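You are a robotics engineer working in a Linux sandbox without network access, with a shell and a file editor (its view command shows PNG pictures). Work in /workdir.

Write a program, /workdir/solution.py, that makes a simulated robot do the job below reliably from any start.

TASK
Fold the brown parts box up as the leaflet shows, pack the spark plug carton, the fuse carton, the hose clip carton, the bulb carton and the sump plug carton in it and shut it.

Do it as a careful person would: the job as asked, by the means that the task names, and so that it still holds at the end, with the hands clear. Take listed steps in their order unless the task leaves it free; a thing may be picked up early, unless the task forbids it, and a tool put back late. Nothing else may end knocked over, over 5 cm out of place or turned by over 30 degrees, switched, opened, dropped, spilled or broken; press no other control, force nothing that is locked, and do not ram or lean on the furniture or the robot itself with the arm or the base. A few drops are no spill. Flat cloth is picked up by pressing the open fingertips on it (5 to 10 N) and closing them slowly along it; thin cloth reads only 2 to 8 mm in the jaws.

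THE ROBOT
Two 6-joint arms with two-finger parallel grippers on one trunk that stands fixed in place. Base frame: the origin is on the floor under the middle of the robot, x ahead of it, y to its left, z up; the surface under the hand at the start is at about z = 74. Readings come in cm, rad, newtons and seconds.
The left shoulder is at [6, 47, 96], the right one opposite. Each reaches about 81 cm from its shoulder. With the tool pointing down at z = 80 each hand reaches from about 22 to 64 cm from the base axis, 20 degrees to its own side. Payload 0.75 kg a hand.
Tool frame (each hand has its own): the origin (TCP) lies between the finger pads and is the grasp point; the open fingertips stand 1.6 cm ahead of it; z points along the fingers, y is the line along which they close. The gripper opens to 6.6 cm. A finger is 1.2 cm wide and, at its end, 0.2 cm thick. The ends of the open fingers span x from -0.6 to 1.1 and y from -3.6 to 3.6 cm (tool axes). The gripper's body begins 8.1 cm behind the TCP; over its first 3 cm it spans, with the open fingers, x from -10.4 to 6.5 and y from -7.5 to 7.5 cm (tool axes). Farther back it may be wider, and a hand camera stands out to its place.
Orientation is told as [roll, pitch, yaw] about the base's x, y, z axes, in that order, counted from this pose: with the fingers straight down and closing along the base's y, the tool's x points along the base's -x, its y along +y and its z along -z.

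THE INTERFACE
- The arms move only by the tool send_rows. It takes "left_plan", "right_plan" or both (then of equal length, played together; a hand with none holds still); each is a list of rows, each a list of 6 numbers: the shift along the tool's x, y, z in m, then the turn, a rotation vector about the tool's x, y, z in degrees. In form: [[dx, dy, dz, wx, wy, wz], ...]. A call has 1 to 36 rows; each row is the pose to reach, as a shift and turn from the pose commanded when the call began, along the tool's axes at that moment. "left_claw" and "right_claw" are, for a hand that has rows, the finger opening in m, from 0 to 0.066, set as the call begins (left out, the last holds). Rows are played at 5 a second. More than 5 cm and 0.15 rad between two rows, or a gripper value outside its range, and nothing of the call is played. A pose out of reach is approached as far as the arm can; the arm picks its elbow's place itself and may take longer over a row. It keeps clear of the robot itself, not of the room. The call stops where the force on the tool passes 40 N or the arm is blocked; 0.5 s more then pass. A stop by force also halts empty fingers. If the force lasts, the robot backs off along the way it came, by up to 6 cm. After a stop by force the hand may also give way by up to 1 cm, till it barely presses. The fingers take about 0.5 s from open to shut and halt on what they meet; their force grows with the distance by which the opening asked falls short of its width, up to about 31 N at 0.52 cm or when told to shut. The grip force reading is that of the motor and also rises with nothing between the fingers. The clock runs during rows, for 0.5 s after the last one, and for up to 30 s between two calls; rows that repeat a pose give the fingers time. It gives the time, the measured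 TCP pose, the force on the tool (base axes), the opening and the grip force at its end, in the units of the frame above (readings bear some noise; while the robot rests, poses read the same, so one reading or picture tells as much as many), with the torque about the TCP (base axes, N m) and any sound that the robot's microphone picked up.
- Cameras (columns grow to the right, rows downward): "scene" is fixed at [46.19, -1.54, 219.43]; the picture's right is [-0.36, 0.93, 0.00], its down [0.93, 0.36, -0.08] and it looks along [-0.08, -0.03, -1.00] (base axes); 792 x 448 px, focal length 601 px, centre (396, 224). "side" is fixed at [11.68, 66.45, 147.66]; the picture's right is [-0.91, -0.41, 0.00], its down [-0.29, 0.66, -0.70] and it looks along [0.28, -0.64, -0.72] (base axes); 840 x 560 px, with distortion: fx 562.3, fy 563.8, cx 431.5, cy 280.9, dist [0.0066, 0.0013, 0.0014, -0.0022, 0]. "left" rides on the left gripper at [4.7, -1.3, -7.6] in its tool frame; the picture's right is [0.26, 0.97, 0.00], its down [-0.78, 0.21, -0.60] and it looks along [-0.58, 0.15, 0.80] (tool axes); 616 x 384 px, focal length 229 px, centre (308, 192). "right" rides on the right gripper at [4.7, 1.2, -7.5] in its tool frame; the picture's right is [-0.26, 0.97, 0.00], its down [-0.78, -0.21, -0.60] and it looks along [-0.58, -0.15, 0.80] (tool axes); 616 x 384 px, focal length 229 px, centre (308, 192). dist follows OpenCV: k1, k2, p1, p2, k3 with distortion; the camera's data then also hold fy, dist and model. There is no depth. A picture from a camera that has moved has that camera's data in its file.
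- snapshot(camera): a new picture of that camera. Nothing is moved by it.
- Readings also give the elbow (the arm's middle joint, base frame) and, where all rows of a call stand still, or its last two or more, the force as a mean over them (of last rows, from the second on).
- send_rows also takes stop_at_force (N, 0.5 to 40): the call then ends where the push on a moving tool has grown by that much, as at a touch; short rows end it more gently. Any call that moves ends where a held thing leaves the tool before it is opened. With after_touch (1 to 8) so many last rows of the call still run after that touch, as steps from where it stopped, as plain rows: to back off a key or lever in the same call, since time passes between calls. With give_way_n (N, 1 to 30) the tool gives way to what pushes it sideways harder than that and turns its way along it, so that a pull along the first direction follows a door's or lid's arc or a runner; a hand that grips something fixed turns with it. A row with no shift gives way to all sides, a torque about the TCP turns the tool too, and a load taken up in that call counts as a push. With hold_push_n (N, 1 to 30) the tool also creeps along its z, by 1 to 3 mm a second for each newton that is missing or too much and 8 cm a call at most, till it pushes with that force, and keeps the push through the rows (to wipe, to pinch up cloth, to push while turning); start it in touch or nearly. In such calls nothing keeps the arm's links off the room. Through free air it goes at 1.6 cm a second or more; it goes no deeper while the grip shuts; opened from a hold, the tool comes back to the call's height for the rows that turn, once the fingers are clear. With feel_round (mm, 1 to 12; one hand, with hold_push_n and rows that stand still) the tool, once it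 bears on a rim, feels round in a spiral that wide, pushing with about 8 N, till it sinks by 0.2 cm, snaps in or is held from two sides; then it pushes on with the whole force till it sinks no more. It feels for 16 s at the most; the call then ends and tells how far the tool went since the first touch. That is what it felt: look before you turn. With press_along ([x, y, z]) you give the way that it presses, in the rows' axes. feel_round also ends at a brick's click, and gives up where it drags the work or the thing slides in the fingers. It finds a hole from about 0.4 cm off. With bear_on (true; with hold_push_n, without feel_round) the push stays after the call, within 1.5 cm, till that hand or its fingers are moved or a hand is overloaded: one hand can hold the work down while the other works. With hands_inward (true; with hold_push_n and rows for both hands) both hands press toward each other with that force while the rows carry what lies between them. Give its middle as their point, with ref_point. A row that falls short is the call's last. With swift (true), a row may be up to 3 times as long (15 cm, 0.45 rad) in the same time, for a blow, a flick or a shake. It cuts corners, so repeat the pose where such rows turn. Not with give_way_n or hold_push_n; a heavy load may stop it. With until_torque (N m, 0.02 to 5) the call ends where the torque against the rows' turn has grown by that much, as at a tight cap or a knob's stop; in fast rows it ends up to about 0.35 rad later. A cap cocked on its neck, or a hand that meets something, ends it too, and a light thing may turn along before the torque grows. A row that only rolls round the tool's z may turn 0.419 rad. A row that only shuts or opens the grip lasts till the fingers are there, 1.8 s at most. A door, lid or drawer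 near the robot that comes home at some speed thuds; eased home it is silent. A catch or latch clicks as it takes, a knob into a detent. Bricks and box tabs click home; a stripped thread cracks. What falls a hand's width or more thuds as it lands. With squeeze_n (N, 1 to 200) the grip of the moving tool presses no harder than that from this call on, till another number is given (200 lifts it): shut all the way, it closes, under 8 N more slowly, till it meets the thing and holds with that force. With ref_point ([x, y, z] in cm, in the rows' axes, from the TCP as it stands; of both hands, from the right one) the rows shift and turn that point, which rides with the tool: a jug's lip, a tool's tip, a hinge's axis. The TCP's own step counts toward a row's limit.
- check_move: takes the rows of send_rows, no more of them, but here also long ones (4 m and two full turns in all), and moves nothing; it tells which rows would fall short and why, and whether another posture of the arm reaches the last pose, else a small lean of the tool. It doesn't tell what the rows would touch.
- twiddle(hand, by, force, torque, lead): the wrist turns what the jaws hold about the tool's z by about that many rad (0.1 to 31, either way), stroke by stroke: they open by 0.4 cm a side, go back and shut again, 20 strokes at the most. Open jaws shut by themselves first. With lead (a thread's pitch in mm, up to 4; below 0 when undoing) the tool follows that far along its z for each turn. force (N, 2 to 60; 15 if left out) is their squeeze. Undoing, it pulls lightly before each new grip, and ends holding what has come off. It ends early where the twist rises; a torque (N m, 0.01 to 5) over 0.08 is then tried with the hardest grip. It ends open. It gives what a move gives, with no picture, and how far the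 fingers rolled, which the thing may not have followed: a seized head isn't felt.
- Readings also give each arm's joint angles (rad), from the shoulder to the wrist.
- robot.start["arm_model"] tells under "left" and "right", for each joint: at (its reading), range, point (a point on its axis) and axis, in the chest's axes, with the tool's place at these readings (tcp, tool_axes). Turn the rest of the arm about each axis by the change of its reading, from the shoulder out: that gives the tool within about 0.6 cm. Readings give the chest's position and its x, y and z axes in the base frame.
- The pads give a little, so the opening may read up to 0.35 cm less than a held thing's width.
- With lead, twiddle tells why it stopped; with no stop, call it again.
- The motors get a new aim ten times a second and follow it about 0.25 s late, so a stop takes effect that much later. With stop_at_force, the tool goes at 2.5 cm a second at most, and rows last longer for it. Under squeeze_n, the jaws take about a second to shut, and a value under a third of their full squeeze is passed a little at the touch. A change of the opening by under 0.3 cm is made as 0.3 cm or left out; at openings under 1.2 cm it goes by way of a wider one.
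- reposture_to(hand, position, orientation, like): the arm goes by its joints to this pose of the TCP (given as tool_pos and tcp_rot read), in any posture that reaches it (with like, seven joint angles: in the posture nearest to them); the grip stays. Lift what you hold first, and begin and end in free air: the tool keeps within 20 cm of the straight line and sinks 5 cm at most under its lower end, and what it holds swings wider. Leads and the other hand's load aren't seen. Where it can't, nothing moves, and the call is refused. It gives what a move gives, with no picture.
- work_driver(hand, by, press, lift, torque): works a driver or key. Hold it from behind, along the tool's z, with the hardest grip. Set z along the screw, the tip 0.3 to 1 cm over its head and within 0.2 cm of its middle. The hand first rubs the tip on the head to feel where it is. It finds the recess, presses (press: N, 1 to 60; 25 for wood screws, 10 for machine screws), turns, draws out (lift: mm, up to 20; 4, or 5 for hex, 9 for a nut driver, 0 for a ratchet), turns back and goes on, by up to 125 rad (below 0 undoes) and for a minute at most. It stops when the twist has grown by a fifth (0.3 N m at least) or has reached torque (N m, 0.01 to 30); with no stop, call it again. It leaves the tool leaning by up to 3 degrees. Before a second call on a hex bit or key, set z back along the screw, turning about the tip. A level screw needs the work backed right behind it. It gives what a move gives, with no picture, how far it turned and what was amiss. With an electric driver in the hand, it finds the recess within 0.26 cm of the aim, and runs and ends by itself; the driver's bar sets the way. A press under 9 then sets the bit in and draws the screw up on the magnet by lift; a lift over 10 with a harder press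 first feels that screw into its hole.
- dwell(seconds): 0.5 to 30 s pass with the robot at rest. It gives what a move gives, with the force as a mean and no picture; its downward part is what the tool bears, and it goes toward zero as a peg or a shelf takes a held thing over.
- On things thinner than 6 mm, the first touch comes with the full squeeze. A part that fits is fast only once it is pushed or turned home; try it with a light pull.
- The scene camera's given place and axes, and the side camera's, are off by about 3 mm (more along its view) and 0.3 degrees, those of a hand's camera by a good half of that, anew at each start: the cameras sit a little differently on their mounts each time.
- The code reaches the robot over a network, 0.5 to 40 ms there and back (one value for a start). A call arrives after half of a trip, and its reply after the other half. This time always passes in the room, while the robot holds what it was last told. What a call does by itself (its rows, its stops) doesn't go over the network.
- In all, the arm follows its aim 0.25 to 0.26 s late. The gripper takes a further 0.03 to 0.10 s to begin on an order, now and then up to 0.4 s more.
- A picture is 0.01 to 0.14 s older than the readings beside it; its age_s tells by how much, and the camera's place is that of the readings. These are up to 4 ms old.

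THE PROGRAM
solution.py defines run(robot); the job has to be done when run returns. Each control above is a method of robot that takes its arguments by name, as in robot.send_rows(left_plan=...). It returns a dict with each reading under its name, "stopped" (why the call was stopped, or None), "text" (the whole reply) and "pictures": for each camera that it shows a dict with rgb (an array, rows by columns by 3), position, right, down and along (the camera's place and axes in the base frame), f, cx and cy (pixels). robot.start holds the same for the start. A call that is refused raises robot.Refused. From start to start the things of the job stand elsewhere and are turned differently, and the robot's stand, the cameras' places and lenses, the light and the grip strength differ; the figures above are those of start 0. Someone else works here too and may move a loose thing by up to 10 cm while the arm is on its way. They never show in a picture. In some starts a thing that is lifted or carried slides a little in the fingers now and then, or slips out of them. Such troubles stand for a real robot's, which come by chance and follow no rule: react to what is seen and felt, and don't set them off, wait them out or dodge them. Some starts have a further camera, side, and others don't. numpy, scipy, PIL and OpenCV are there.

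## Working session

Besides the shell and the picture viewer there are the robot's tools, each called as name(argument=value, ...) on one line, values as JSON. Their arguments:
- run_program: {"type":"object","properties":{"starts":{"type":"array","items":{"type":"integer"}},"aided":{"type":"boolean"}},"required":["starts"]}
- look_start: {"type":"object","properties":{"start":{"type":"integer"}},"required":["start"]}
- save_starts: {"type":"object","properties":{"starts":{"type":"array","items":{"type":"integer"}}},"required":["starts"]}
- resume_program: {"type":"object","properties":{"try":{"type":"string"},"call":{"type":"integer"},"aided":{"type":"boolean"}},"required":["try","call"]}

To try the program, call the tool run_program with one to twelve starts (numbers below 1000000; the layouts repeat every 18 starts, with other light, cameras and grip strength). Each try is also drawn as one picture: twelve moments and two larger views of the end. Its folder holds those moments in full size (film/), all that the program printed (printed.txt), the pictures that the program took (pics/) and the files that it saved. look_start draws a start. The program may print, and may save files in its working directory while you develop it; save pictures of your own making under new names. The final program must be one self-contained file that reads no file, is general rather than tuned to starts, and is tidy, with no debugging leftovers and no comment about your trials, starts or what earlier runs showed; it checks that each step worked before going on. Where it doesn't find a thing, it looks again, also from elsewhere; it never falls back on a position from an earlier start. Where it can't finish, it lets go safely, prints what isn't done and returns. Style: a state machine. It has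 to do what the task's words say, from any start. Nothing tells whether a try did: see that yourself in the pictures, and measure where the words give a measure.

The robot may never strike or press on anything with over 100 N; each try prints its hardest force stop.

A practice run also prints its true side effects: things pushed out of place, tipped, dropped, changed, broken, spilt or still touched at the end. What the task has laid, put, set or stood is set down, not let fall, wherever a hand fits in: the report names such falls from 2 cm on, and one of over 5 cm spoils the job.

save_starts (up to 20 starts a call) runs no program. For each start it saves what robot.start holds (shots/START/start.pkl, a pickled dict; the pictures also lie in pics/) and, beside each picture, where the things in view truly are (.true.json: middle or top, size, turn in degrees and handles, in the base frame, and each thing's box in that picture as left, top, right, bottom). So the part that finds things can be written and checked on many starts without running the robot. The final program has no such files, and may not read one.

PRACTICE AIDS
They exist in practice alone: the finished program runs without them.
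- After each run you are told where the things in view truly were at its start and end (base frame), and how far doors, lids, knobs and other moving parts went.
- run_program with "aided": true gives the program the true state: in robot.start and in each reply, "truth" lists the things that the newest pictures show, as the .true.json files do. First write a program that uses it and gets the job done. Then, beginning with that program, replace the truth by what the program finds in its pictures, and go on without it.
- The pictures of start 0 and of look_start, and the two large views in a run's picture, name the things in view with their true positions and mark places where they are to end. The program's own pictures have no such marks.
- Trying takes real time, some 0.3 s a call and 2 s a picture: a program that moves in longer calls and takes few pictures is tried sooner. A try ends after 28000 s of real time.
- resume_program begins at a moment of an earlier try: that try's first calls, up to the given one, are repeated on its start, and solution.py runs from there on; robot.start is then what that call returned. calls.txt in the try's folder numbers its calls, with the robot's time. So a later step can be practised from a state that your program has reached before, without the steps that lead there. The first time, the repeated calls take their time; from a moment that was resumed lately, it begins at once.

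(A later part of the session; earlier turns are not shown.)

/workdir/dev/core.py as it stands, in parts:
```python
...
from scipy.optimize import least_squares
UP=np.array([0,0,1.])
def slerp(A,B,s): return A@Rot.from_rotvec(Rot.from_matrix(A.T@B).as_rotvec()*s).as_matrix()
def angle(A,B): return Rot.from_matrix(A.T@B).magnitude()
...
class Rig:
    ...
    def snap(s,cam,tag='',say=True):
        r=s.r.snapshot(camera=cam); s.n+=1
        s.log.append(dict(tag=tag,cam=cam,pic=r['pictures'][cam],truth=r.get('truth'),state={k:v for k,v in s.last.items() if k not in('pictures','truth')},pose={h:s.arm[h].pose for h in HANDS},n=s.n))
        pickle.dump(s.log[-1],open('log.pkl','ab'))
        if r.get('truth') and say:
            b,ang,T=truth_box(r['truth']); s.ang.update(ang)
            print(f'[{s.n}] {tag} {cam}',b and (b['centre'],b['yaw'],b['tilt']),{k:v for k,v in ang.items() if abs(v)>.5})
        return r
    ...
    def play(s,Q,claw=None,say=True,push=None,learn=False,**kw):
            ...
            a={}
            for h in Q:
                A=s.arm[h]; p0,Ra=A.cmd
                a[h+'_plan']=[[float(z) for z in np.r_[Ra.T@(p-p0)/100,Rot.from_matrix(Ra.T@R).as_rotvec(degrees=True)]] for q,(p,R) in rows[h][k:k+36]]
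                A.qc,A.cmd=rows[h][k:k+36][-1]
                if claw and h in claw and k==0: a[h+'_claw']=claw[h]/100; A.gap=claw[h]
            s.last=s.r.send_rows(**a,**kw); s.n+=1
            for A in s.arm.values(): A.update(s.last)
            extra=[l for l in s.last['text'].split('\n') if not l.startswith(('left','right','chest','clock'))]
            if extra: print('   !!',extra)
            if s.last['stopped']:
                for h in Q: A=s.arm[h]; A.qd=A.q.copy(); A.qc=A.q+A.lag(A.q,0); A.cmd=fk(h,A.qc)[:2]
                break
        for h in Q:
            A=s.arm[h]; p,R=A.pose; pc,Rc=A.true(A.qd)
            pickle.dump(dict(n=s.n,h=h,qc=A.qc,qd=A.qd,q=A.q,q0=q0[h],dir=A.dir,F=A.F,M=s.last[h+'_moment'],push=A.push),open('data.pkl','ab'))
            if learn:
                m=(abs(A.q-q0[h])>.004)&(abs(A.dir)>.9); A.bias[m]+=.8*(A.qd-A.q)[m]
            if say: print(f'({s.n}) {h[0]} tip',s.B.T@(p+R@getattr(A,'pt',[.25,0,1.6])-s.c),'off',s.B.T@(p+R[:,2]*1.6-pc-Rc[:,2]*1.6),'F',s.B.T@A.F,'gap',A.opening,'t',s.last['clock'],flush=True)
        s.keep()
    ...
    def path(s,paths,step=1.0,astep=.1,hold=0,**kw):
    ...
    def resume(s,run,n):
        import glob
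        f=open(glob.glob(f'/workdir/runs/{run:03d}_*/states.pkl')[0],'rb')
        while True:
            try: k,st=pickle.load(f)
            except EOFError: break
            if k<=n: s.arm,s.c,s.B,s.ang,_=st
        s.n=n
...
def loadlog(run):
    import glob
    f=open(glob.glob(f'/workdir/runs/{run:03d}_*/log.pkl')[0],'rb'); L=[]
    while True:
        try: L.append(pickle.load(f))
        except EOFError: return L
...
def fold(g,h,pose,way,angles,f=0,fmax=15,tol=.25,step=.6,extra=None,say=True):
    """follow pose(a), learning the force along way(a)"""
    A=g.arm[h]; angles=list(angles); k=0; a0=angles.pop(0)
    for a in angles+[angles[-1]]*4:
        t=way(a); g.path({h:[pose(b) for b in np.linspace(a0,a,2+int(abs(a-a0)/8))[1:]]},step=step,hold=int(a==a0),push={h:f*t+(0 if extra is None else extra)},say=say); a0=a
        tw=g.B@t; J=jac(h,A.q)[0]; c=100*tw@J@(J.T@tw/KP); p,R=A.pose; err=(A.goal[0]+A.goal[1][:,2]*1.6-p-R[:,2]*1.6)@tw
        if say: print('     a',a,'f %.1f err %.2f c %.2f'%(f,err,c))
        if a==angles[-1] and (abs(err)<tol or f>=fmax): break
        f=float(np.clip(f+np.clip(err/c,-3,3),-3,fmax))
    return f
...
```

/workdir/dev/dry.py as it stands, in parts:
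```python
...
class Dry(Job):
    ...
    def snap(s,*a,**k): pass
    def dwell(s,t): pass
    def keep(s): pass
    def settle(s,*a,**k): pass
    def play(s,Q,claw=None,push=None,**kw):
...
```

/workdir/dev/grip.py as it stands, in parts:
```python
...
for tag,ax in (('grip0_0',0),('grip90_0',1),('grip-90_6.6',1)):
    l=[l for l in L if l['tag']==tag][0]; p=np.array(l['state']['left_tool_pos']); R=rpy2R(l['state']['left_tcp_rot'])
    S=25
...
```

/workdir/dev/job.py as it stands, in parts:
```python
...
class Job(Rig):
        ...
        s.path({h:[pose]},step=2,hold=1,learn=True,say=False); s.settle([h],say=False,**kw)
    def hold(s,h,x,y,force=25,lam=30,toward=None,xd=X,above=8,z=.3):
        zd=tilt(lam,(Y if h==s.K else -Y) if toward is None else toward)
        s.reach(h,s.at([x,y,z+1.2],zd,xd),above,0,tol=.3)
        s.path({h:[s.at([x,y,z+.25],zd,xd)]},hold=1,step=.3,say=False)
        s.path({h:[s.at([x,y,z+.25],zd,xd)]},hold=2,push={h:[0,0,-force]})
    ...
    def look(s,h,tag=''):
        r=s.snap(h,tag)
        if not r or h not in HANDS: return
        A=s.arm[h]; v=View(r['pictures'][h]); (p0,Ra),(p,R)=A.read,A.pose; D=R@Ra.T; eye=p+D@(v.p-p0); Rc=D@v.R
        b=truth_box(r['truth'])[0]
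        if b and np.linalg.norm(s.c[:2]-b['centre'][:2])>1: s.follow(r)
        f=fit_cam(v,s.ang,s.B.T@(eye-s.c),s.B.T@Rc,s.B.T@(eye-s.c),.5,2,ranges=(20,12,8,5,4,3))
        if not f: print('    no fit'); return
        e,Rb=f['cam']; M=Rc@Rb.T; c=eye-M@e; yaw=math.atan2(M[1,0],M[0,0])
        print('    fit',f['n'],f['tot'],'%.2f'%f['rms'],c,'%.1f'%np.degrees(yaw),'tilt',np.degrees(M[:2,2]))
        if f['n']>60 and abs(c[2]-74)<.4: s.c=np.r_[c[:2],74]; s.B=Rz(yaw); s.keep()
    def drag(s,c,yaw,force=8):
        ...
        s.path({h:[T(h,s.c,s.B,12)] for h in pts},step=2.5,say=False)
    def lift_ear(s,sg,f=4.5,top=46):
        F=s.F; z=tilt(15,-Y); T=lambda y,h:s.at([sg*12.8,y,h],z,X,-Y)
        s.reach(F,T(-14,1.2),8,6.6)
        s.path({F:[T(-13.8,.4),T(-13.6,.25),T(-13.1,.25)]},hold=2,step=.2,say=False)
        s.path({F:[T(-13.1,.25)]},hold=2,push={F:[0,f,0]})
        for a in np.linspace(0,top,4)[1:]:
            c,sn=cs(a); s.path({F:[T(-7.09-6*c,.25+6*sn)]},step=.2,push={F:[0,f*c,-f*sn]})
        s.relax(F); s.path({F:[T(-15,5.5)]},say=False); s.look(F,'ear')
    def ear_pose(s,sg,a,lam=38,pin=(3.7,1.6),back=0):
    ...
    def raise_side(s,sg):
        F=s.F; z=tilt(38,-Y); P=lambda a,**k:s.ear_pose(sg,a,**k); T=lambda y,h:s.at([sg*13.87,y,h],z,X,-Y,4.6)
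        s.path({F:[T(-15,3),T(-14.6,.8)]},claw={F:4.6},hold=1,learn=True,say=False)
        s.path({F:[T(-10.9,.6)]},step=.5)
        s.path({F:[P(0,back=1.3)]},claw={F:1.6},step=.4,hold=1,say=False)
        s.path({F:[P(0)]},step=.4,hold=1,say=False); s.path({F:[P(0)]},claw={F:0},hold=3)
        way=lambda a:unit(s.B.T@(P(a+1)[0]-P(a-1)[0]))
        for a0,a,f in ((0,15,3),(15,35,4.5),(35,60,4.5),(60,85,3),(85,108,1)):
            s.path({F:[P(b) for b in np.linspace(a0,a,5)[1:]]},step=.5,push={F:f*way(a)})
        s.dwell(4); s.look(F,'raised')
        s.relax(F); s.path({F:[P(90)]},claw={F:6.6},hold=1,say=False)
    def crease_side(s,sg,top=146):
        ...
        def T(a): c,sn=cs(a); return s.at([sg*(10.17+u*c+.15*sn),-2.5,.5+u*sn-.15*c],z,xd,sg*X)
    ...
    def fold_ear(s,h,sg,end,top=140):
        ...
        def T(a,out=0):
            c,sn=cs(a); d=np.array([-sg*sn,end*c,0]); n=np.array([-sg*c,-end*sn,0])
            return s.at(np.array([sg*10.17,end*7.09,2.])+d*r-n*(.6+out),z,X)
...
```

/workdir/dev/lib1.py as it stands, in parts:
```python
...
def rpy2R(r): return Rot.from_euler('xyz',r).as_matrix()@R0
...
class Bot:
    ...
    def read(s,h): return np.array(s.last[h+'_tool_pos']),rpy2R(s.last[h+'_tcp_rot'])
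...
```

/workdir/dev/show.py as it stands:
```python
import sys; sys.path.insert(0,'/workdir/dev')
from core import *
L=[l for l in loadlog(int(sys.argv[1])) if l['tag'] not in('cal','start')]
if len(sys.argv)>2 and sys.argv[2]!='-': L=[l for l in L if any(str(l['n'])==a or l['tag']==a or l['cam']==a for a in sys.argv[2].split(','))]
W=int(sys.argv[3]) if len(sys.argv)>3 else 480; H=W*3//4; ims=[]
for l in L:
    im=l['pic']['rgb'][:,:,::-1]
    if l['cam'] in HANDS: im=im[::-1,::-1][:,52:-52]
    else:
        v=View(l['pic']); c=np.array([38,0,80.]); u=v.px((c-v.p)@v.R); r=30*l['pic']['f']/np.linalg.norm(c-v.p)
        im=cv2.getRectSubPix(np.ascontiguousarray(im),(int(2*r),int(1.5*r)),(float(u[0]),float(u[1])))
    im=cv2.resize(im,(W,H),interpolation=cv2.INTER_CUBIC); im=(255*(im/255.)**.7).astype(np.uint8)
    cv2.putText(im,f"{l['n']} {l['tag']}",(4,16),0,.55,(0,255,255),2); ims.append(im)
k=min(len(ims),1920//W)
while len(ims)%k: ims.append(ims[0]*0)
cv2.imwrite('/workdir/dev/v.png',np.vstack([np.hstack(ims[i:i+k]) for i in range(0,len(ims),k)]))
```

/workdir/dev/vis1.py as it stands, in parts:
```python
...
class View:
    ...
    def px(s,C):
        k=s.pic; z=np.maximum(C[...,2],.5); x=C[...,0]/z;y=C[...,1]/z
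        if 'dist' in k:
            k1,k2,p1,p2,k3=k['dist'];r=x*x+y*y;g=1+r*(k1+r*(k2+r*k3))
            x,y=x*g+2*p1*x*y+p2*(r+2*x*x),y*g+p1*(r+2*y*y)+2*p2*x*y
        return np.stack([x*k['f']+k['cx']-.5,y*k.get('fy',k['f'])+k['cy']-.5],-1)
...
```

```bash
cd /workdir; cat runs/016*/out.txt | cut -c1-140; python dev/show.py 16 - 384
```

```text
(28) l tip [  0.31 -12.05   0.72] off [ 0.31 -0.05  0.16] F [ 8.78 -6.8  21.4 ] gap 0.0 t 56.9
(28) r tip [ 0.3  10.34  0.41] off [ 0.31  0.34 -0.14] F [ 2.51  6.33 14.4 ] gap 0.0 t 56.9
(29) l tip [  3.32 -13.78   0.8 ] off [-0.2  -0.15  0.25] F [-5.85  1.26  5.9 ] gap 0.0 t 60.1
(29) r tip [0.38 8.3  0.47] off [ 0.05  0.17 -0.08] F [1.06 6.52 9.1 ] gap 0.0 t 60.1
(30) l tip [ -0.13 -12.11   0.78] off [-0.13 -0.11  0.23] F [-1.3  0.8  1.4] gap 0.0 t 61.3
(30) r tip [ 0.07 10.09  0.48] off [ 0.07  0.09 -0.07] F [1.4 3.  0.4] gap 0.0 t 61.3
[32] dragged left ([40.0, 3.9, 74.2], 179.0, 0) {'top': 0.7}
    fit 97 188 0.24 [39.97  4.   74.05] 178.6 tilt [-0.24 -0.13]
[33] dragged right ([40.0, 3.9, 74.2], 179.0, 0) {'top': 0.7}
    fit 110 190 0.20 [39.99  3.98 73.93] 178.5 tilt [0.06 0.05]
(37) r tip [-0.15  2.64  0.38] off [-0.15  0.14 -0.17] F [ 0.27 -2.69 23.7 ] gap 0.0 t 69.8
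(41) l tip [13.05 -9.67  1.15] off [0.25 0.24 0.05] F [ 1.99 -7.15  3.  ] gap 6.6 t 77.4
(42) l tip [13.09 -9.52  2.63] off [ 0.29  0.17 -0.06] F [-0.59 -4.12 -1.3 ] gap 6.6 t 79.8
(43) l tip [13.41 -8.46  4.12] off [ 0.61  0.61 -0.04] F [ 0.32 -0.69 -1.4 ] gap 6.6 t 82.1
(44) l tip [13.42 -7.76  5.2 ] off [ 0.62  0.32 -0.22] F [-0.78 -0.92 -1.9 ] gap 6.6 t 84.5
[47] ear left ([40.0, 3.9, 74.1], 179.0, 0) {'top': 0.7, 'fear+': 2.5}
    fit 148 228 0.31 [40.03  3.94 74.06] 178.6 tilt [-0.09  0.2 ]
(49) l tip [ 13.54 -10.5    1.69] off [-0.33 -1.42 -0.33] F [  8.37 -19.51  16.1 ] gap 4.68 t 91.6
   !! ['stops so far: 1, the hardest at 40 N', 'stopped in row 2 (right hand): the force on the tool passed its limit at 40 N (the readings 
   !! ['stops so far: 1, the hardest at 40 N']
   !! ['stops so far: 1, the hardest at 40 N']
(52) l tip [13.92 -8.02  0.92] off [ 0.05 -0.19 -0.18] F [ 0.52 -0.69  0.8 ] gap 0.0 t 95.6
   !! ['stops so far: 1, the hardest at 40 N']
(53) l tip [12.76 -8.21  2.02] off [-0.66 -0.37  0.03] F [ 0.8  -0.18 -2.1 ] gap 0.0 t 97.0
   !! ['stops so far: 1, the hardest at 40 N']
(54) l tip [11.09 -8.63  3.06] off [-1.45 -0.69  0.16] F [ 0.11 -0.4  -1.4 ] gap 0.0 t 98.5
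   !! ['stops so far: 1, the hardest at 40 N']
(55) l tip [ 9.52 -9.28  3.53] off [-1.75 -1.09  0.06] F [ 0.59  0.41 -1.8 ] gap 0.0 t 100.3
   !! ['stops so far: 1, the hardest at 40 N']
(56) l tip [ 9.25 -9.33  3.38] off [-1.06 -0.9  -0.15] F [ 1.02 -0.68  1.  ] gap 0.0 t 102.4
   !! ['stops so far: 1, the hardest at 40 N']
(57) l tip [ 9.26 -8.73  3.4 ] off [-0.32 -0.39 -0.13] F [ 1.27 -2.77  1.4 ] gap 0.0 t 104.8
[59] raised left ([40.5, 2.6, 74.2], -175.0, 0) {'fear+': 2.7}
    fit 53 91 0.23 [40.57  2.62 74.07] -174.7 tilt [-0.2  -0.11]
   !! ['stops so far: 1, the hardest at 40 N']
   !! ['stops so far: 1, the hardest at 40 N']
   !! ['stops so far: 1, the hardest at 40 N']
   !! ['stops so far: 1, the hardest at 40 N']
(63) l tip [ 5.92 -3.17  4.29] off [-1.1  -0.67 -0.11] F [ 1.01 -2.2   1.2 ] gap 6.6 t 115.9
   !! ['stops so far: 1, the hardest at 40 N']
(64) l tip [ 4.27 -3.44  3.98] off [-1.41 -0.94 -0.24] F [ 1.65 -1.75  0.9 ] gap 6.6 t 117.0
     a 110 f 3.0 err -1.40 c 0.46
   !! ['stops so far: 1, the hardest at 40 N']
(65) l tip [ 4.36 -2.76  3.42] off [-0.11 -0.26 -0.16] F [ 1.64 -1.95  1.3 ] gap 6.6 t 118.2
     a 130 f 0.0 err -0.19 c 0.34
   !! ['stops so far: 1, the hardest at 40 N']
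(66) l tip [ 4.02 -2.61  2.64] off [ 0.29 -0.11 -0.17] F [ 2.03 -2.08  1.6 ] gap 6.6 t 119.3
     a 146 f -0.6 err 0.02 c 0.23
[68] creased left ([40.5, 2.6, 74.2], -175.0, 0) {'fear+': 2.7}
    fit 61 88 0.40 [40.51  2.59 74.04] -174.9 tilt [-0.42 -0.22]
   !! ['stops so far: 1, the hardest at 40 N']
   !! ['stops so far: 1, the hardest at 40 N']
   !! ['stops so far: 1, the hardest at 40 N']
[72] off left ([40.5, 2.6, 74.2], -175.0, 0) {'fear+': 2.7}
    fit 103 148 0.27 [40.56  2.63 74.01] -174.8 tilt [-0.49 -0.48]
   !! ['stops so far: 1, the hardest at 40 N']
   !! ['stops so far: 1, the hardest at 40 N']
   !! ['stops so far: 1, the hardest at 40 N']
   !! ['stops so far: 1, the hardest at 40 N']
   !! ['stops so far: 1, the hardest at 40 N']
   !! ['stops so far: 1, the hardest at 40 N']
(78) l tip [-11.37  -7.91   1.41] off [1.43 2.01 0.3 ] F [ 1.82 -2.07  1.1 ] gap 6.6 t 143.4
   !! ['stops so far: 1, the hardest at 40 N']
(79) l tip [-11.16  -7.49   2.92] off [1.64 2.21 0.23] F [-0.22 -0.18 -2.1 ] gap 6.6 t 145.7
   !! ['stops so far: 1, the hardest at 40 N']
(80) l tip [-11.1   -7.21   4.11] off [ 1.7   1.87 -0.06] F [-0.47  0.34 -0.9 ] gap 6.6 t 148.1
   !! ['stops so far: 1, the hardest at 40 N']
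(81) l tip [-11.37  -6.68   5.33] off [ 1.43  1.4  -0.09] F [ 2.45 -2.93 -0.3 ] gap 6.6 t 150.4
   !! ['stops so far: 1, the hardest at 40 N']
   !! ['stops so far: 1, the hardest at 40 N']
[84] ear left ([40.2, 1.3, 74.1], -179.0, 0) {}
    fit 75 81 0.29 [40.26  1.43 73.83] -179.1 tilt [-0.64  0.18]
   !! ['stops so far: 1, the hardest at 40 N']
   !! ['stops so far: 1, the hardest at 40 N']
(86) l tip [-14.09  -9.4    2.05] off [-0.22 -0.31  0.04] F [ 3.06 -2.85  1.2 ] gap 4.59 t 157.7
   !! ['stops so far: 1, the hardest at 40 N']
   !! ['stops so far: 1, the hardest at 40 N']
   !! ['stops so far: 1, the hardest at 40 N']
(89) l tip [-14.02  -7.87   1.15] off [-0.15 -0.04  0.06] F [ 1.78 -1.63  1.9 ] gap 0.0 t 162.0
   !! ['stops so far: 1, the hardest at 40 N']
(90) l tip [-12.9   -7.05   2.29] off [0.52 0.8  0.3 ] F [-4.27  2.07 -1.7 ] gap 0.0 t 163.4
   !! ['stops so far: 1, the hardest at 40 N']
(91) l tip [-11.21  -6.48   3.13] off [1.33 1.47 0.22] F [-3.97  1.96 -1.3 ] gap 0.0 t 164.7
   !! ['stops so far: 1, the hardest at 40 N']
(92) l tip [-9.74 -6.88  3.27] off [ 1.54  1.32 -0.21] F [-3.67  1.86 -1.1 ] gap 0.0 t 166.5
   !! ['stops so far: 1, the hardest at 40 N']
(93) l tip [-9.06 -7.4   3.29] off [ 1.26  1.03 -0.24] F [-3.47  2.05 -1.8 ] gap 0.0 t 168.7
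   !! ['stops so far: 1, the hardest at 40 N']
(94) l tip [-9.03 -7.78  3.49] off [ 0.55  0.55 -0.04] F [-3.67  1.76 -1.4 ] gap 0.0 t 170.8
[96] raised left ([40.2, 1.2, 74.1], -180.0, 0) {}
    fit 74 222 0.23 [40.26  1.4  73.97] -179.6 tilt [-0.36 -0.23]
   !! ['stops so far: 1, the hardest at 40 N']
   !! ['stops so far: 1, the hardest at 40 N']
   !! ['stops so far: 1, the hardest at 40 N']
   !! ['stops so far: 1, the hardest at 40 N']
(100) l tip [-5.93 -1.71  4.24] off [ 1.1   0.79 -0.16] F [-3.98  2.43 -1.2 ] gap 6.57 t 182.2
   !! ['stops so far: 1, the hardest at 40 N']
(101) l tip [-4.01 -1.49  3.84] off [ 1.67  1.01 -0.37] F [-3.88  3.12 -1.6 ] gap 6.57 t 183.3
     a 110 f 3.0 err -1.70 c 0.56
   !! ['stops so far: 1, the hardest at 40 N']
(102) l tip [-4.03 -2.13  3.59] off [0.45 0.37 0.01] F [-2.78  2.52 -1.2 ] gap 6.57 t 184.5
     a 130 f 0.0 err -0.34 c 0.46
   !! ['stops so far: 1, the hardest at 40 N']
(103) l tip [-3.85 -2.42  2.98] off [-0.13  0.07  0.17] F [-1.79  1.71 -0.4 ] gap 6.57 t 185.7
     a 146 f -0.7 err 0.22 c 0.36
   !! ['stops so far: 1, the hardest at 40 N']
(104) l tip [-3.57 -2.58  2.85] off [ 0.15 -0.08  0.05] F [-0.7 -0.5  0.3] gap 6.57 t 186.6
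     a 146 f -0.1 err -0.05 c 0.36
[106] creased left ([40.2, 1.2, 74.1], -180.0, 0) {}
    fit 95 191 0.19 [40.28  1.38 74.  ] -179.7 tilt [-0.25 -0.12]
   !! ['stops so far: 1, the hardest at 40 N']
   !! ['stops so far: 1, the hardest at 40 N']
   !! ['stops so far: 1, the hardest at 40 N']
[110] off left ([40.2, 1.2, 74.1], -180.0, 0) {}
    fit 143 199 0.22 [40.3   1.32 73.98] -179.7 tilt [-0.19 -0.1 ]
   !! ['stops so far: 1, the hardest at 40 N']
   !! ['stops so far: 1, the hardest at 40 N']
   !! ['stops so far: 1, the hardest at 40 N']
   !! ['stops so far: 1, the hardest at 40 N']
(114) l tip [-5.01 -7.11  1.96] off [ 0.36  0.58 -0.04] F [ 1.79 -2.11  1.6 ] gap 0.0 t 208.9
[115] 90 left ([40.2, 1.2, 74.1], -180.0, 0) {}
    fit 60 134 0.31 [40.21  1.27 74.  ] -179.6 tilt [-0.12 -0.03]
   !! ['stops so far: 1, the hardest at 40 N']
(116) l tip [-5.61 -4.88  2.11] off [0.11 0.33 0.11] F [ 0.79 -1.4   0.1 ] gap 0.0 t 211.2
     a 120 f 1.5 err -0.23 c 0.14
   !! ['stops so far: 1, the hardest at 40 N']
(117) l tip [-6.5  -3.7   2.08] off [0.12 0.1  0.08] F [ 2.79 -2.31  0.8 ] gap 0.0 t 212.4
     a 140 f -0.2 err 0.03 c 0.13
[119] creased left ([40.2, 1.2, 74.1], -180.0, 0) {}
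    fit 58 125 0.33 [40.26  1.27 73.95] -179.7 tilt [-0.31  0.04]
   !! ['stops so far: 1, the hardest at 40 N']
   !! ['stops so far: 1, the hardest at 40 N']
[122] off left ([40.2, 1.2, 74.1], -180.0, 0) {}
    fit 100 137 0.22 [40.31  1.31 74.02] -179.6 tilt [-0.14 -0.05]
   !! ['stops so far: 1, the hardest at 40 N']
   !! ['stops so far: 1, the hardest at 40 N']
   !! ['stops so far: 1, the hardest at 40 N']
   !! ['stops so far: 1, the hardest at 40 N']
(126) l tip [ 5.53 -7.42  2.09] off [0.16 0.27 0.09] F [ 1.99 -1.51  0.4 ] gap 0.0 t 232.7
[127] 90 left ([40.2, 1.2, 74.1], -180.0, 0) {'fear+': 2.8}
    fit 55 177 0.15 [40.25  1.23 74.07] -179.6 tilt [-0.23  0.12]
   !! ['stops so far: 1, the hardest at 40 N']
(128) l tip [ 6.26 -4.72  2.05] off [0.55 0.49 0.05] F [ 1.78 -2.81  1.3 ] gap 0.0 t 235.0
     a 120 f 1.5 err -0.70 c 0.50
   !! ['stops so far: 1, the hardest at 40 N']
(129) l tip [ 6.68 -3.74  2.07] off [0.05 0.06 0.07] F [ 1.19 -1.11  2.1 ] gap 0.0 t 236.2
     a 140 f 0.1 err -0.08 c 0.61
[131] creased left ([40.2, 1.2, 74.1], -180.0, 0) {'fear+': 2.8}
    fit 49 163 0.23 [40.31  1.2  74.03] -179.8 tilt [-0.29  0.29]
   !! ['stops so far: 1, the hardest at 40 N']
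   !! ['stops so far: 1, the hardest at 40 N']
[134] off left ([40.2, 1.2, 74.1], -180.0, 0) {'fear+': 2.8}
    fit 104 262 0.36 [40.3   1.25 74.07] -179.6 tilt [-0.35  0.18]
[135]  scene ([40.2, 1.2, 74.1], -180.0, 0) {'fear+': 2.8}
[136]  side ([40.2, 1.2, 74.1], -180.0, 0) {'fear+': 2.8}
385.3574080467224
```

```bash
cd /workdir; python - <<'EOF'
s=open('dev/core.py').read()
s=s.replace("('left','right','chest','clock'))]\n            if extra","('left','right','chest','clock','stops so'))]\n            if extra")
s=s.replace("""            if say: print(f'({s.n}) {h[0]} tip',s.B.T@(p+R@getattr(A,'pt',[.25,0,1.6])-s.c),'off',s.B.T@(p+R[:,2]*1.6-pc-Rc[:,2]*1.6),'F',s.B.T@A.F,'gap',A.opening,'t',s.last['clock'],flush=True)""",
"""            if say: print(f'({s.n}) {h[0]}',fmt(s.B.T@(p+R@[.25,0,1.6]-s.c)),'off',fmt(s.B.T@(p+R[:,2]*1.6-pc-Rc[:,2]*1.6),2),'F',fmt(s.B.T@A.F,0),f'g{A.opening:.1f}',flush=True)""")
s=s.replace("UP=np.array([0,0,1.])","UP=np.array([0,0,1.])\ndef fmt(v,n=1): return ' '.join(f'{x:.{n}f}' for x in v)")
s=s.replace("""print(f'[{s.n}] {tag} {cam}',b and (b['centre'],b['yaw'],b['tilt']),{k:v for k,v in ang.items() if abs(v)>.5})""","""print(f'[{s.n}] {tag} {cam}',b and f"{fmt(b['centre'])} {b['yaw']:.0f} {b['tilt']}",' '.join(f'{k}={v}' for k,v in ang.items() if abs(v)>1.5))""")
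s=s.replace("""        if say: print('     a',a,'f %.1f err %.2f c %.2f'%(f,err,c))""","""        if say: print(f'   a{a:.0f} f{f:.1f} e{err:.2f}')""")
open('dev/core.py','w').write(s)
s=open('dev/job.py').read()
s=s.replace("""        print('    fit',f['n'],f['tot'],'%.2f'%f['rms'],c,'%.1f'%np.degrees(yaw),'tilt',np.degrees(M[:2,2]))
""","""        if np.linalg.norm(c-s.c)>.25: print('    fit',f['n'],f['tot'],'%.2f'%f['rms'],fmt(c,2),'%.1f'%np.degrees(yaw))
""")
s=s.replace("def lift_ear(s,sg,f=4.5,top=46)","def need(s,name,lo,hi=999):\n        if s.ang and not lo<=s.ang[name]<=hi: raise SystemError(f'{name} {s.ang[name]}')\n    def lift_ear(s,sg,f=9,top=46)")
s=s.replace("s.look(F,'ear')","s.look(F,'ear'); s.need('fear'+'+-'[sg<0],12)")
s=s.replace("s.look(F,'raised')","s.look(F,'raised'); s.need('side'+'+-'[sg<0],90)")
s=s.replace("force=25,","force=22,")
open('dev/job.py','w').write(s)
s=open('dev/dry.py').read()
s=s.replace("    def keep(s): pass","    def keep(s): pass\n    def need(s,*a): pass")
open('dev/dry.py','w').write(s)
EOF
cat > dev/wrap.py <<'EOF'
from job import *
import traceback
def practice(body):
    def run(robot):
        sys.stdout=open('out.txt','w',buffering=1); t0=time.time()
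        try: body(robot)
        except SystemError as e: print('ABORT',e)
        except Exception: print(traceback.format_exc()[-700:])
        print('real %.0f'%(time.time()-t0))
    return run
EOF
cat > solution.py <<'EOF'
import sys; sys.path.insert(0,'/workdir/dev')
from wrap import *
@practice
def run(robot):
    g=Job(robot); g.resume(16,37)
    for sg in (1,-1): g.lift_ear(sg); g.raise_side(sg); g.crease_side(sg)
    for sg in (-1,1): g.fold_ear(g.F,sg,-1)
    g.snap('scene'); g.snap('side')
EOF
```

```text
(no output)
```

resume_program(try="016_start2", call=37, aided=true)

```text
start 2: the program ran to its end; ended at 87 s after 10 calls; force stops 0; side effects: kit box is still touched; picture: runs/017_start2/film.png
truly, at the start (base frame, cm): brown parts box middle [41.0, 2.0, 74.1], turned 172.0 degrees; spark plug carton middle [27.0, 41.8, 75.1], turned 19.0 degrees; brown parts box inside top [40.9, 1.8, 74.3], turned 172.0 degrees; fuse carton middle [42.8, 44.6, 75.0], turned 35.0 degrees; hose clip carton middle [54.2, 31.7, 75.2], turned 151.0 degrees; bulb carton middle [44.2, -41.0, 75.1], turned -85.0 degrees; sump plug carton middle [33.6, -35.9, 75.1], turned 161.0 degrees; brown parts box back wall middle [39.5, -8.0, 74.1], turned to -0.0 degrees (shut 90.0, open 0.0); brown parts box right back ear middle [26.9, -6.1, 74.1], turned to 0.0 degrees (shut 90.0, open 0.0); brown parts box right side middle [28.3, 3.8, 74.1], turned to 0.0 degrees (shut 90.0, open 0.0); brown parts box lid middle [38.2, -17.5, 74.1], turned to -0.0 degrees (shut 90.0, open 0.0); brown parts box right lid wing middle [26.5, -16.1, 74.1], turned to 0.0 degrees (shut 90.0, open 0.0); brown parts box inner wall middle [43.3, 17.8, 74.1],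 turned to -0.0 degrees (shut 90.0, open 0.0); brown parts box right front ear middle [29.7, 13.7, 74.1], turned to -0.0 degrees (shut 90.0, open 0.0); brown parts box wall top middle [42.9, 14.9, 74.1], turned to -0.0 degrees (shut 90.0, open 0.0); brown parts box left back ear middle [52.2, -9.8, 74.1], turned to 0.0 degrees (shut 90.0, open 0.0)
truly, at the end (base frame, cm): brown parts box middle [39.9, 3.8, 74.1], turned 179.0 degrees; spark plug carton middle [27.0, 41.8, 75.1], turned 19.0 degrees; brown parts box inside top [39.9, 3.6, 74.3], turned 179.0 degrees; fuse carton middle [42.8, 44.6, 75.0], turned 35.0 degrees; hose clip carton middle [54.2, 31.7, 75.2], turned 151.0 degrees; bulb carton middle [44.2, -41.0, 75.1], turned -85.0 degrees; sump plug carton middle [33.6, -35.9, 75.1], turned 161.0 degrees; brown parts box back wall middle [39.8, -6.3, 74.1], turned to 0.1 degrees (shut 90.0, open 0.0); brown parts box right front ear middle [27.2, 13.9, 74.6], turned to 7.9 degrees (shut 90.0, open 0.0); brown parts box left side middle [52.7, 3.7, 74.1], turned to 0.1 degrees (shut 90.0, open 0.0); brown parts box front wall middle [40.0, 13.9, 74.2], turned to 0.1 degrees (shut 90.0, open 0.0); brown parts box left back ear middle [52.6, -6.3, 74.2], turned to 0.1 degrees (shut 90.0, open 0.0); brown parts box right side middle [27.1, 3.9, 74.1], turned to 0.1 degrees (shut 90.0, open 0.0); brown parts box wall top middle [40.0, 16.9, 74.2], turned to 0.7 degrees (shut 90.0, open 0.0); brown parts box inner wall middle [40.1, 19.8, 74.2], turned to -0.0 degrees (shut 90.0, open 0.0); brown parts box right back ear middle [27.0, -6.1, 74.2], turned to 0.1 degrees (shut 90.0, open 0.0)
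truly, parts that move: brown parts box back wall turns from 90 (shut) to 0 (open) degrees: -0 at the start, -0 to 0.1 on the way, 0.1 at the end; brown parts box right back ear turns from 90 (shut) to 0 (open) degrees: 0 at the start, 0 to 0.1 on the way, 0.1 at the end; brown parts box right side turns from 90 (shut) to 0 (open) degrees: 0 at the start, 0 to 0.2 on the way, 0.1 at the end; brown parts box lid turns from 90 (shut) to 0 (open) degrees: -0 at the start, -0.1 to -0 on the way, -0.1 at the end; brown parts box right lid wing turns from 90 (shut) to 0 (open) degrees: 0 at the start, 0 to 0 on the way, 0 at the end; brown parts box inner wall turns from 90 (shut) to 0 (open) degrees: -0 at the start, -0 to -0 on the way, -0 at the end; brown parts box right front ear turns from 90 (shut) to 0 (open) degrees: -0 at the start, -0 to 28.3 on the way, 7.9 at the end; brown parts box wall top turns from 90 (shut) to 0 (open) degrees: -0 at the start, -0 to 0.7 on the way, 0.7 at the end
```

```bash
cd /workdir; cat runs/017*/out.txt | cut -c1-140; python dev/show.py 17 - 384
```

```text
(41) l 13.1 -9.5 1.2 off 0.32 0.40 0.09 F -1 -11 2 g6.6
(42) l 13.3 -9.2 2.7 off 0.47 0.46 0.00 F -1 -8 -1 g6.6
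(43) l 13.3 -8.7 4.0 off 0.52 0.41 -0.15 F -1 -7 -0 g6.6
(44) l 13.9 -7.3 5.2 off 1.12 0.74 -0.26 F 0 -0 -2 g6.6
[47] ear left 39.9 3.8 74.1 179 0 fear+=7.9
ABORT fear+ 7.9
real 34
```

```bash
cd /workdir/dev; python - <<'EOF'
from core import *
L=[l for l in loadlog(10) if l['cam']=='left']
ims=[]
for l in L[:9:2]:
    im=l['pic']['rgb'][::-1,::-1,::-1]; v=View(l['pic']); st=l['state']; p=np.array(st['left_tool_pos']); R=rpy2R(st['left_tcp_rot'])
    u=v.px((p+R@[.25,3.3,1.6]-v.p)@v.R); u=np.array([615,383])-u
    c=cv2.getRectSubPix(np.ascontiguousarray(im),(70,70),(float(u[0]),float(u[1]))); c=cv2.resize(c,(380,380),interpolation=cv2.INTER_CUBIC); c=(255*(c/255.)**.6).astype(np.uint8)
    cv2.drawMarker(c,(190,190),(0,0,255),0,10); cv2.putText(c,l['tag'],(5,20),0,.7,(0,255,255),2); ims.append(c)
cv2.imwrite('v.png',np.hstack(ims))
EOF
```

```text
(no output)
```

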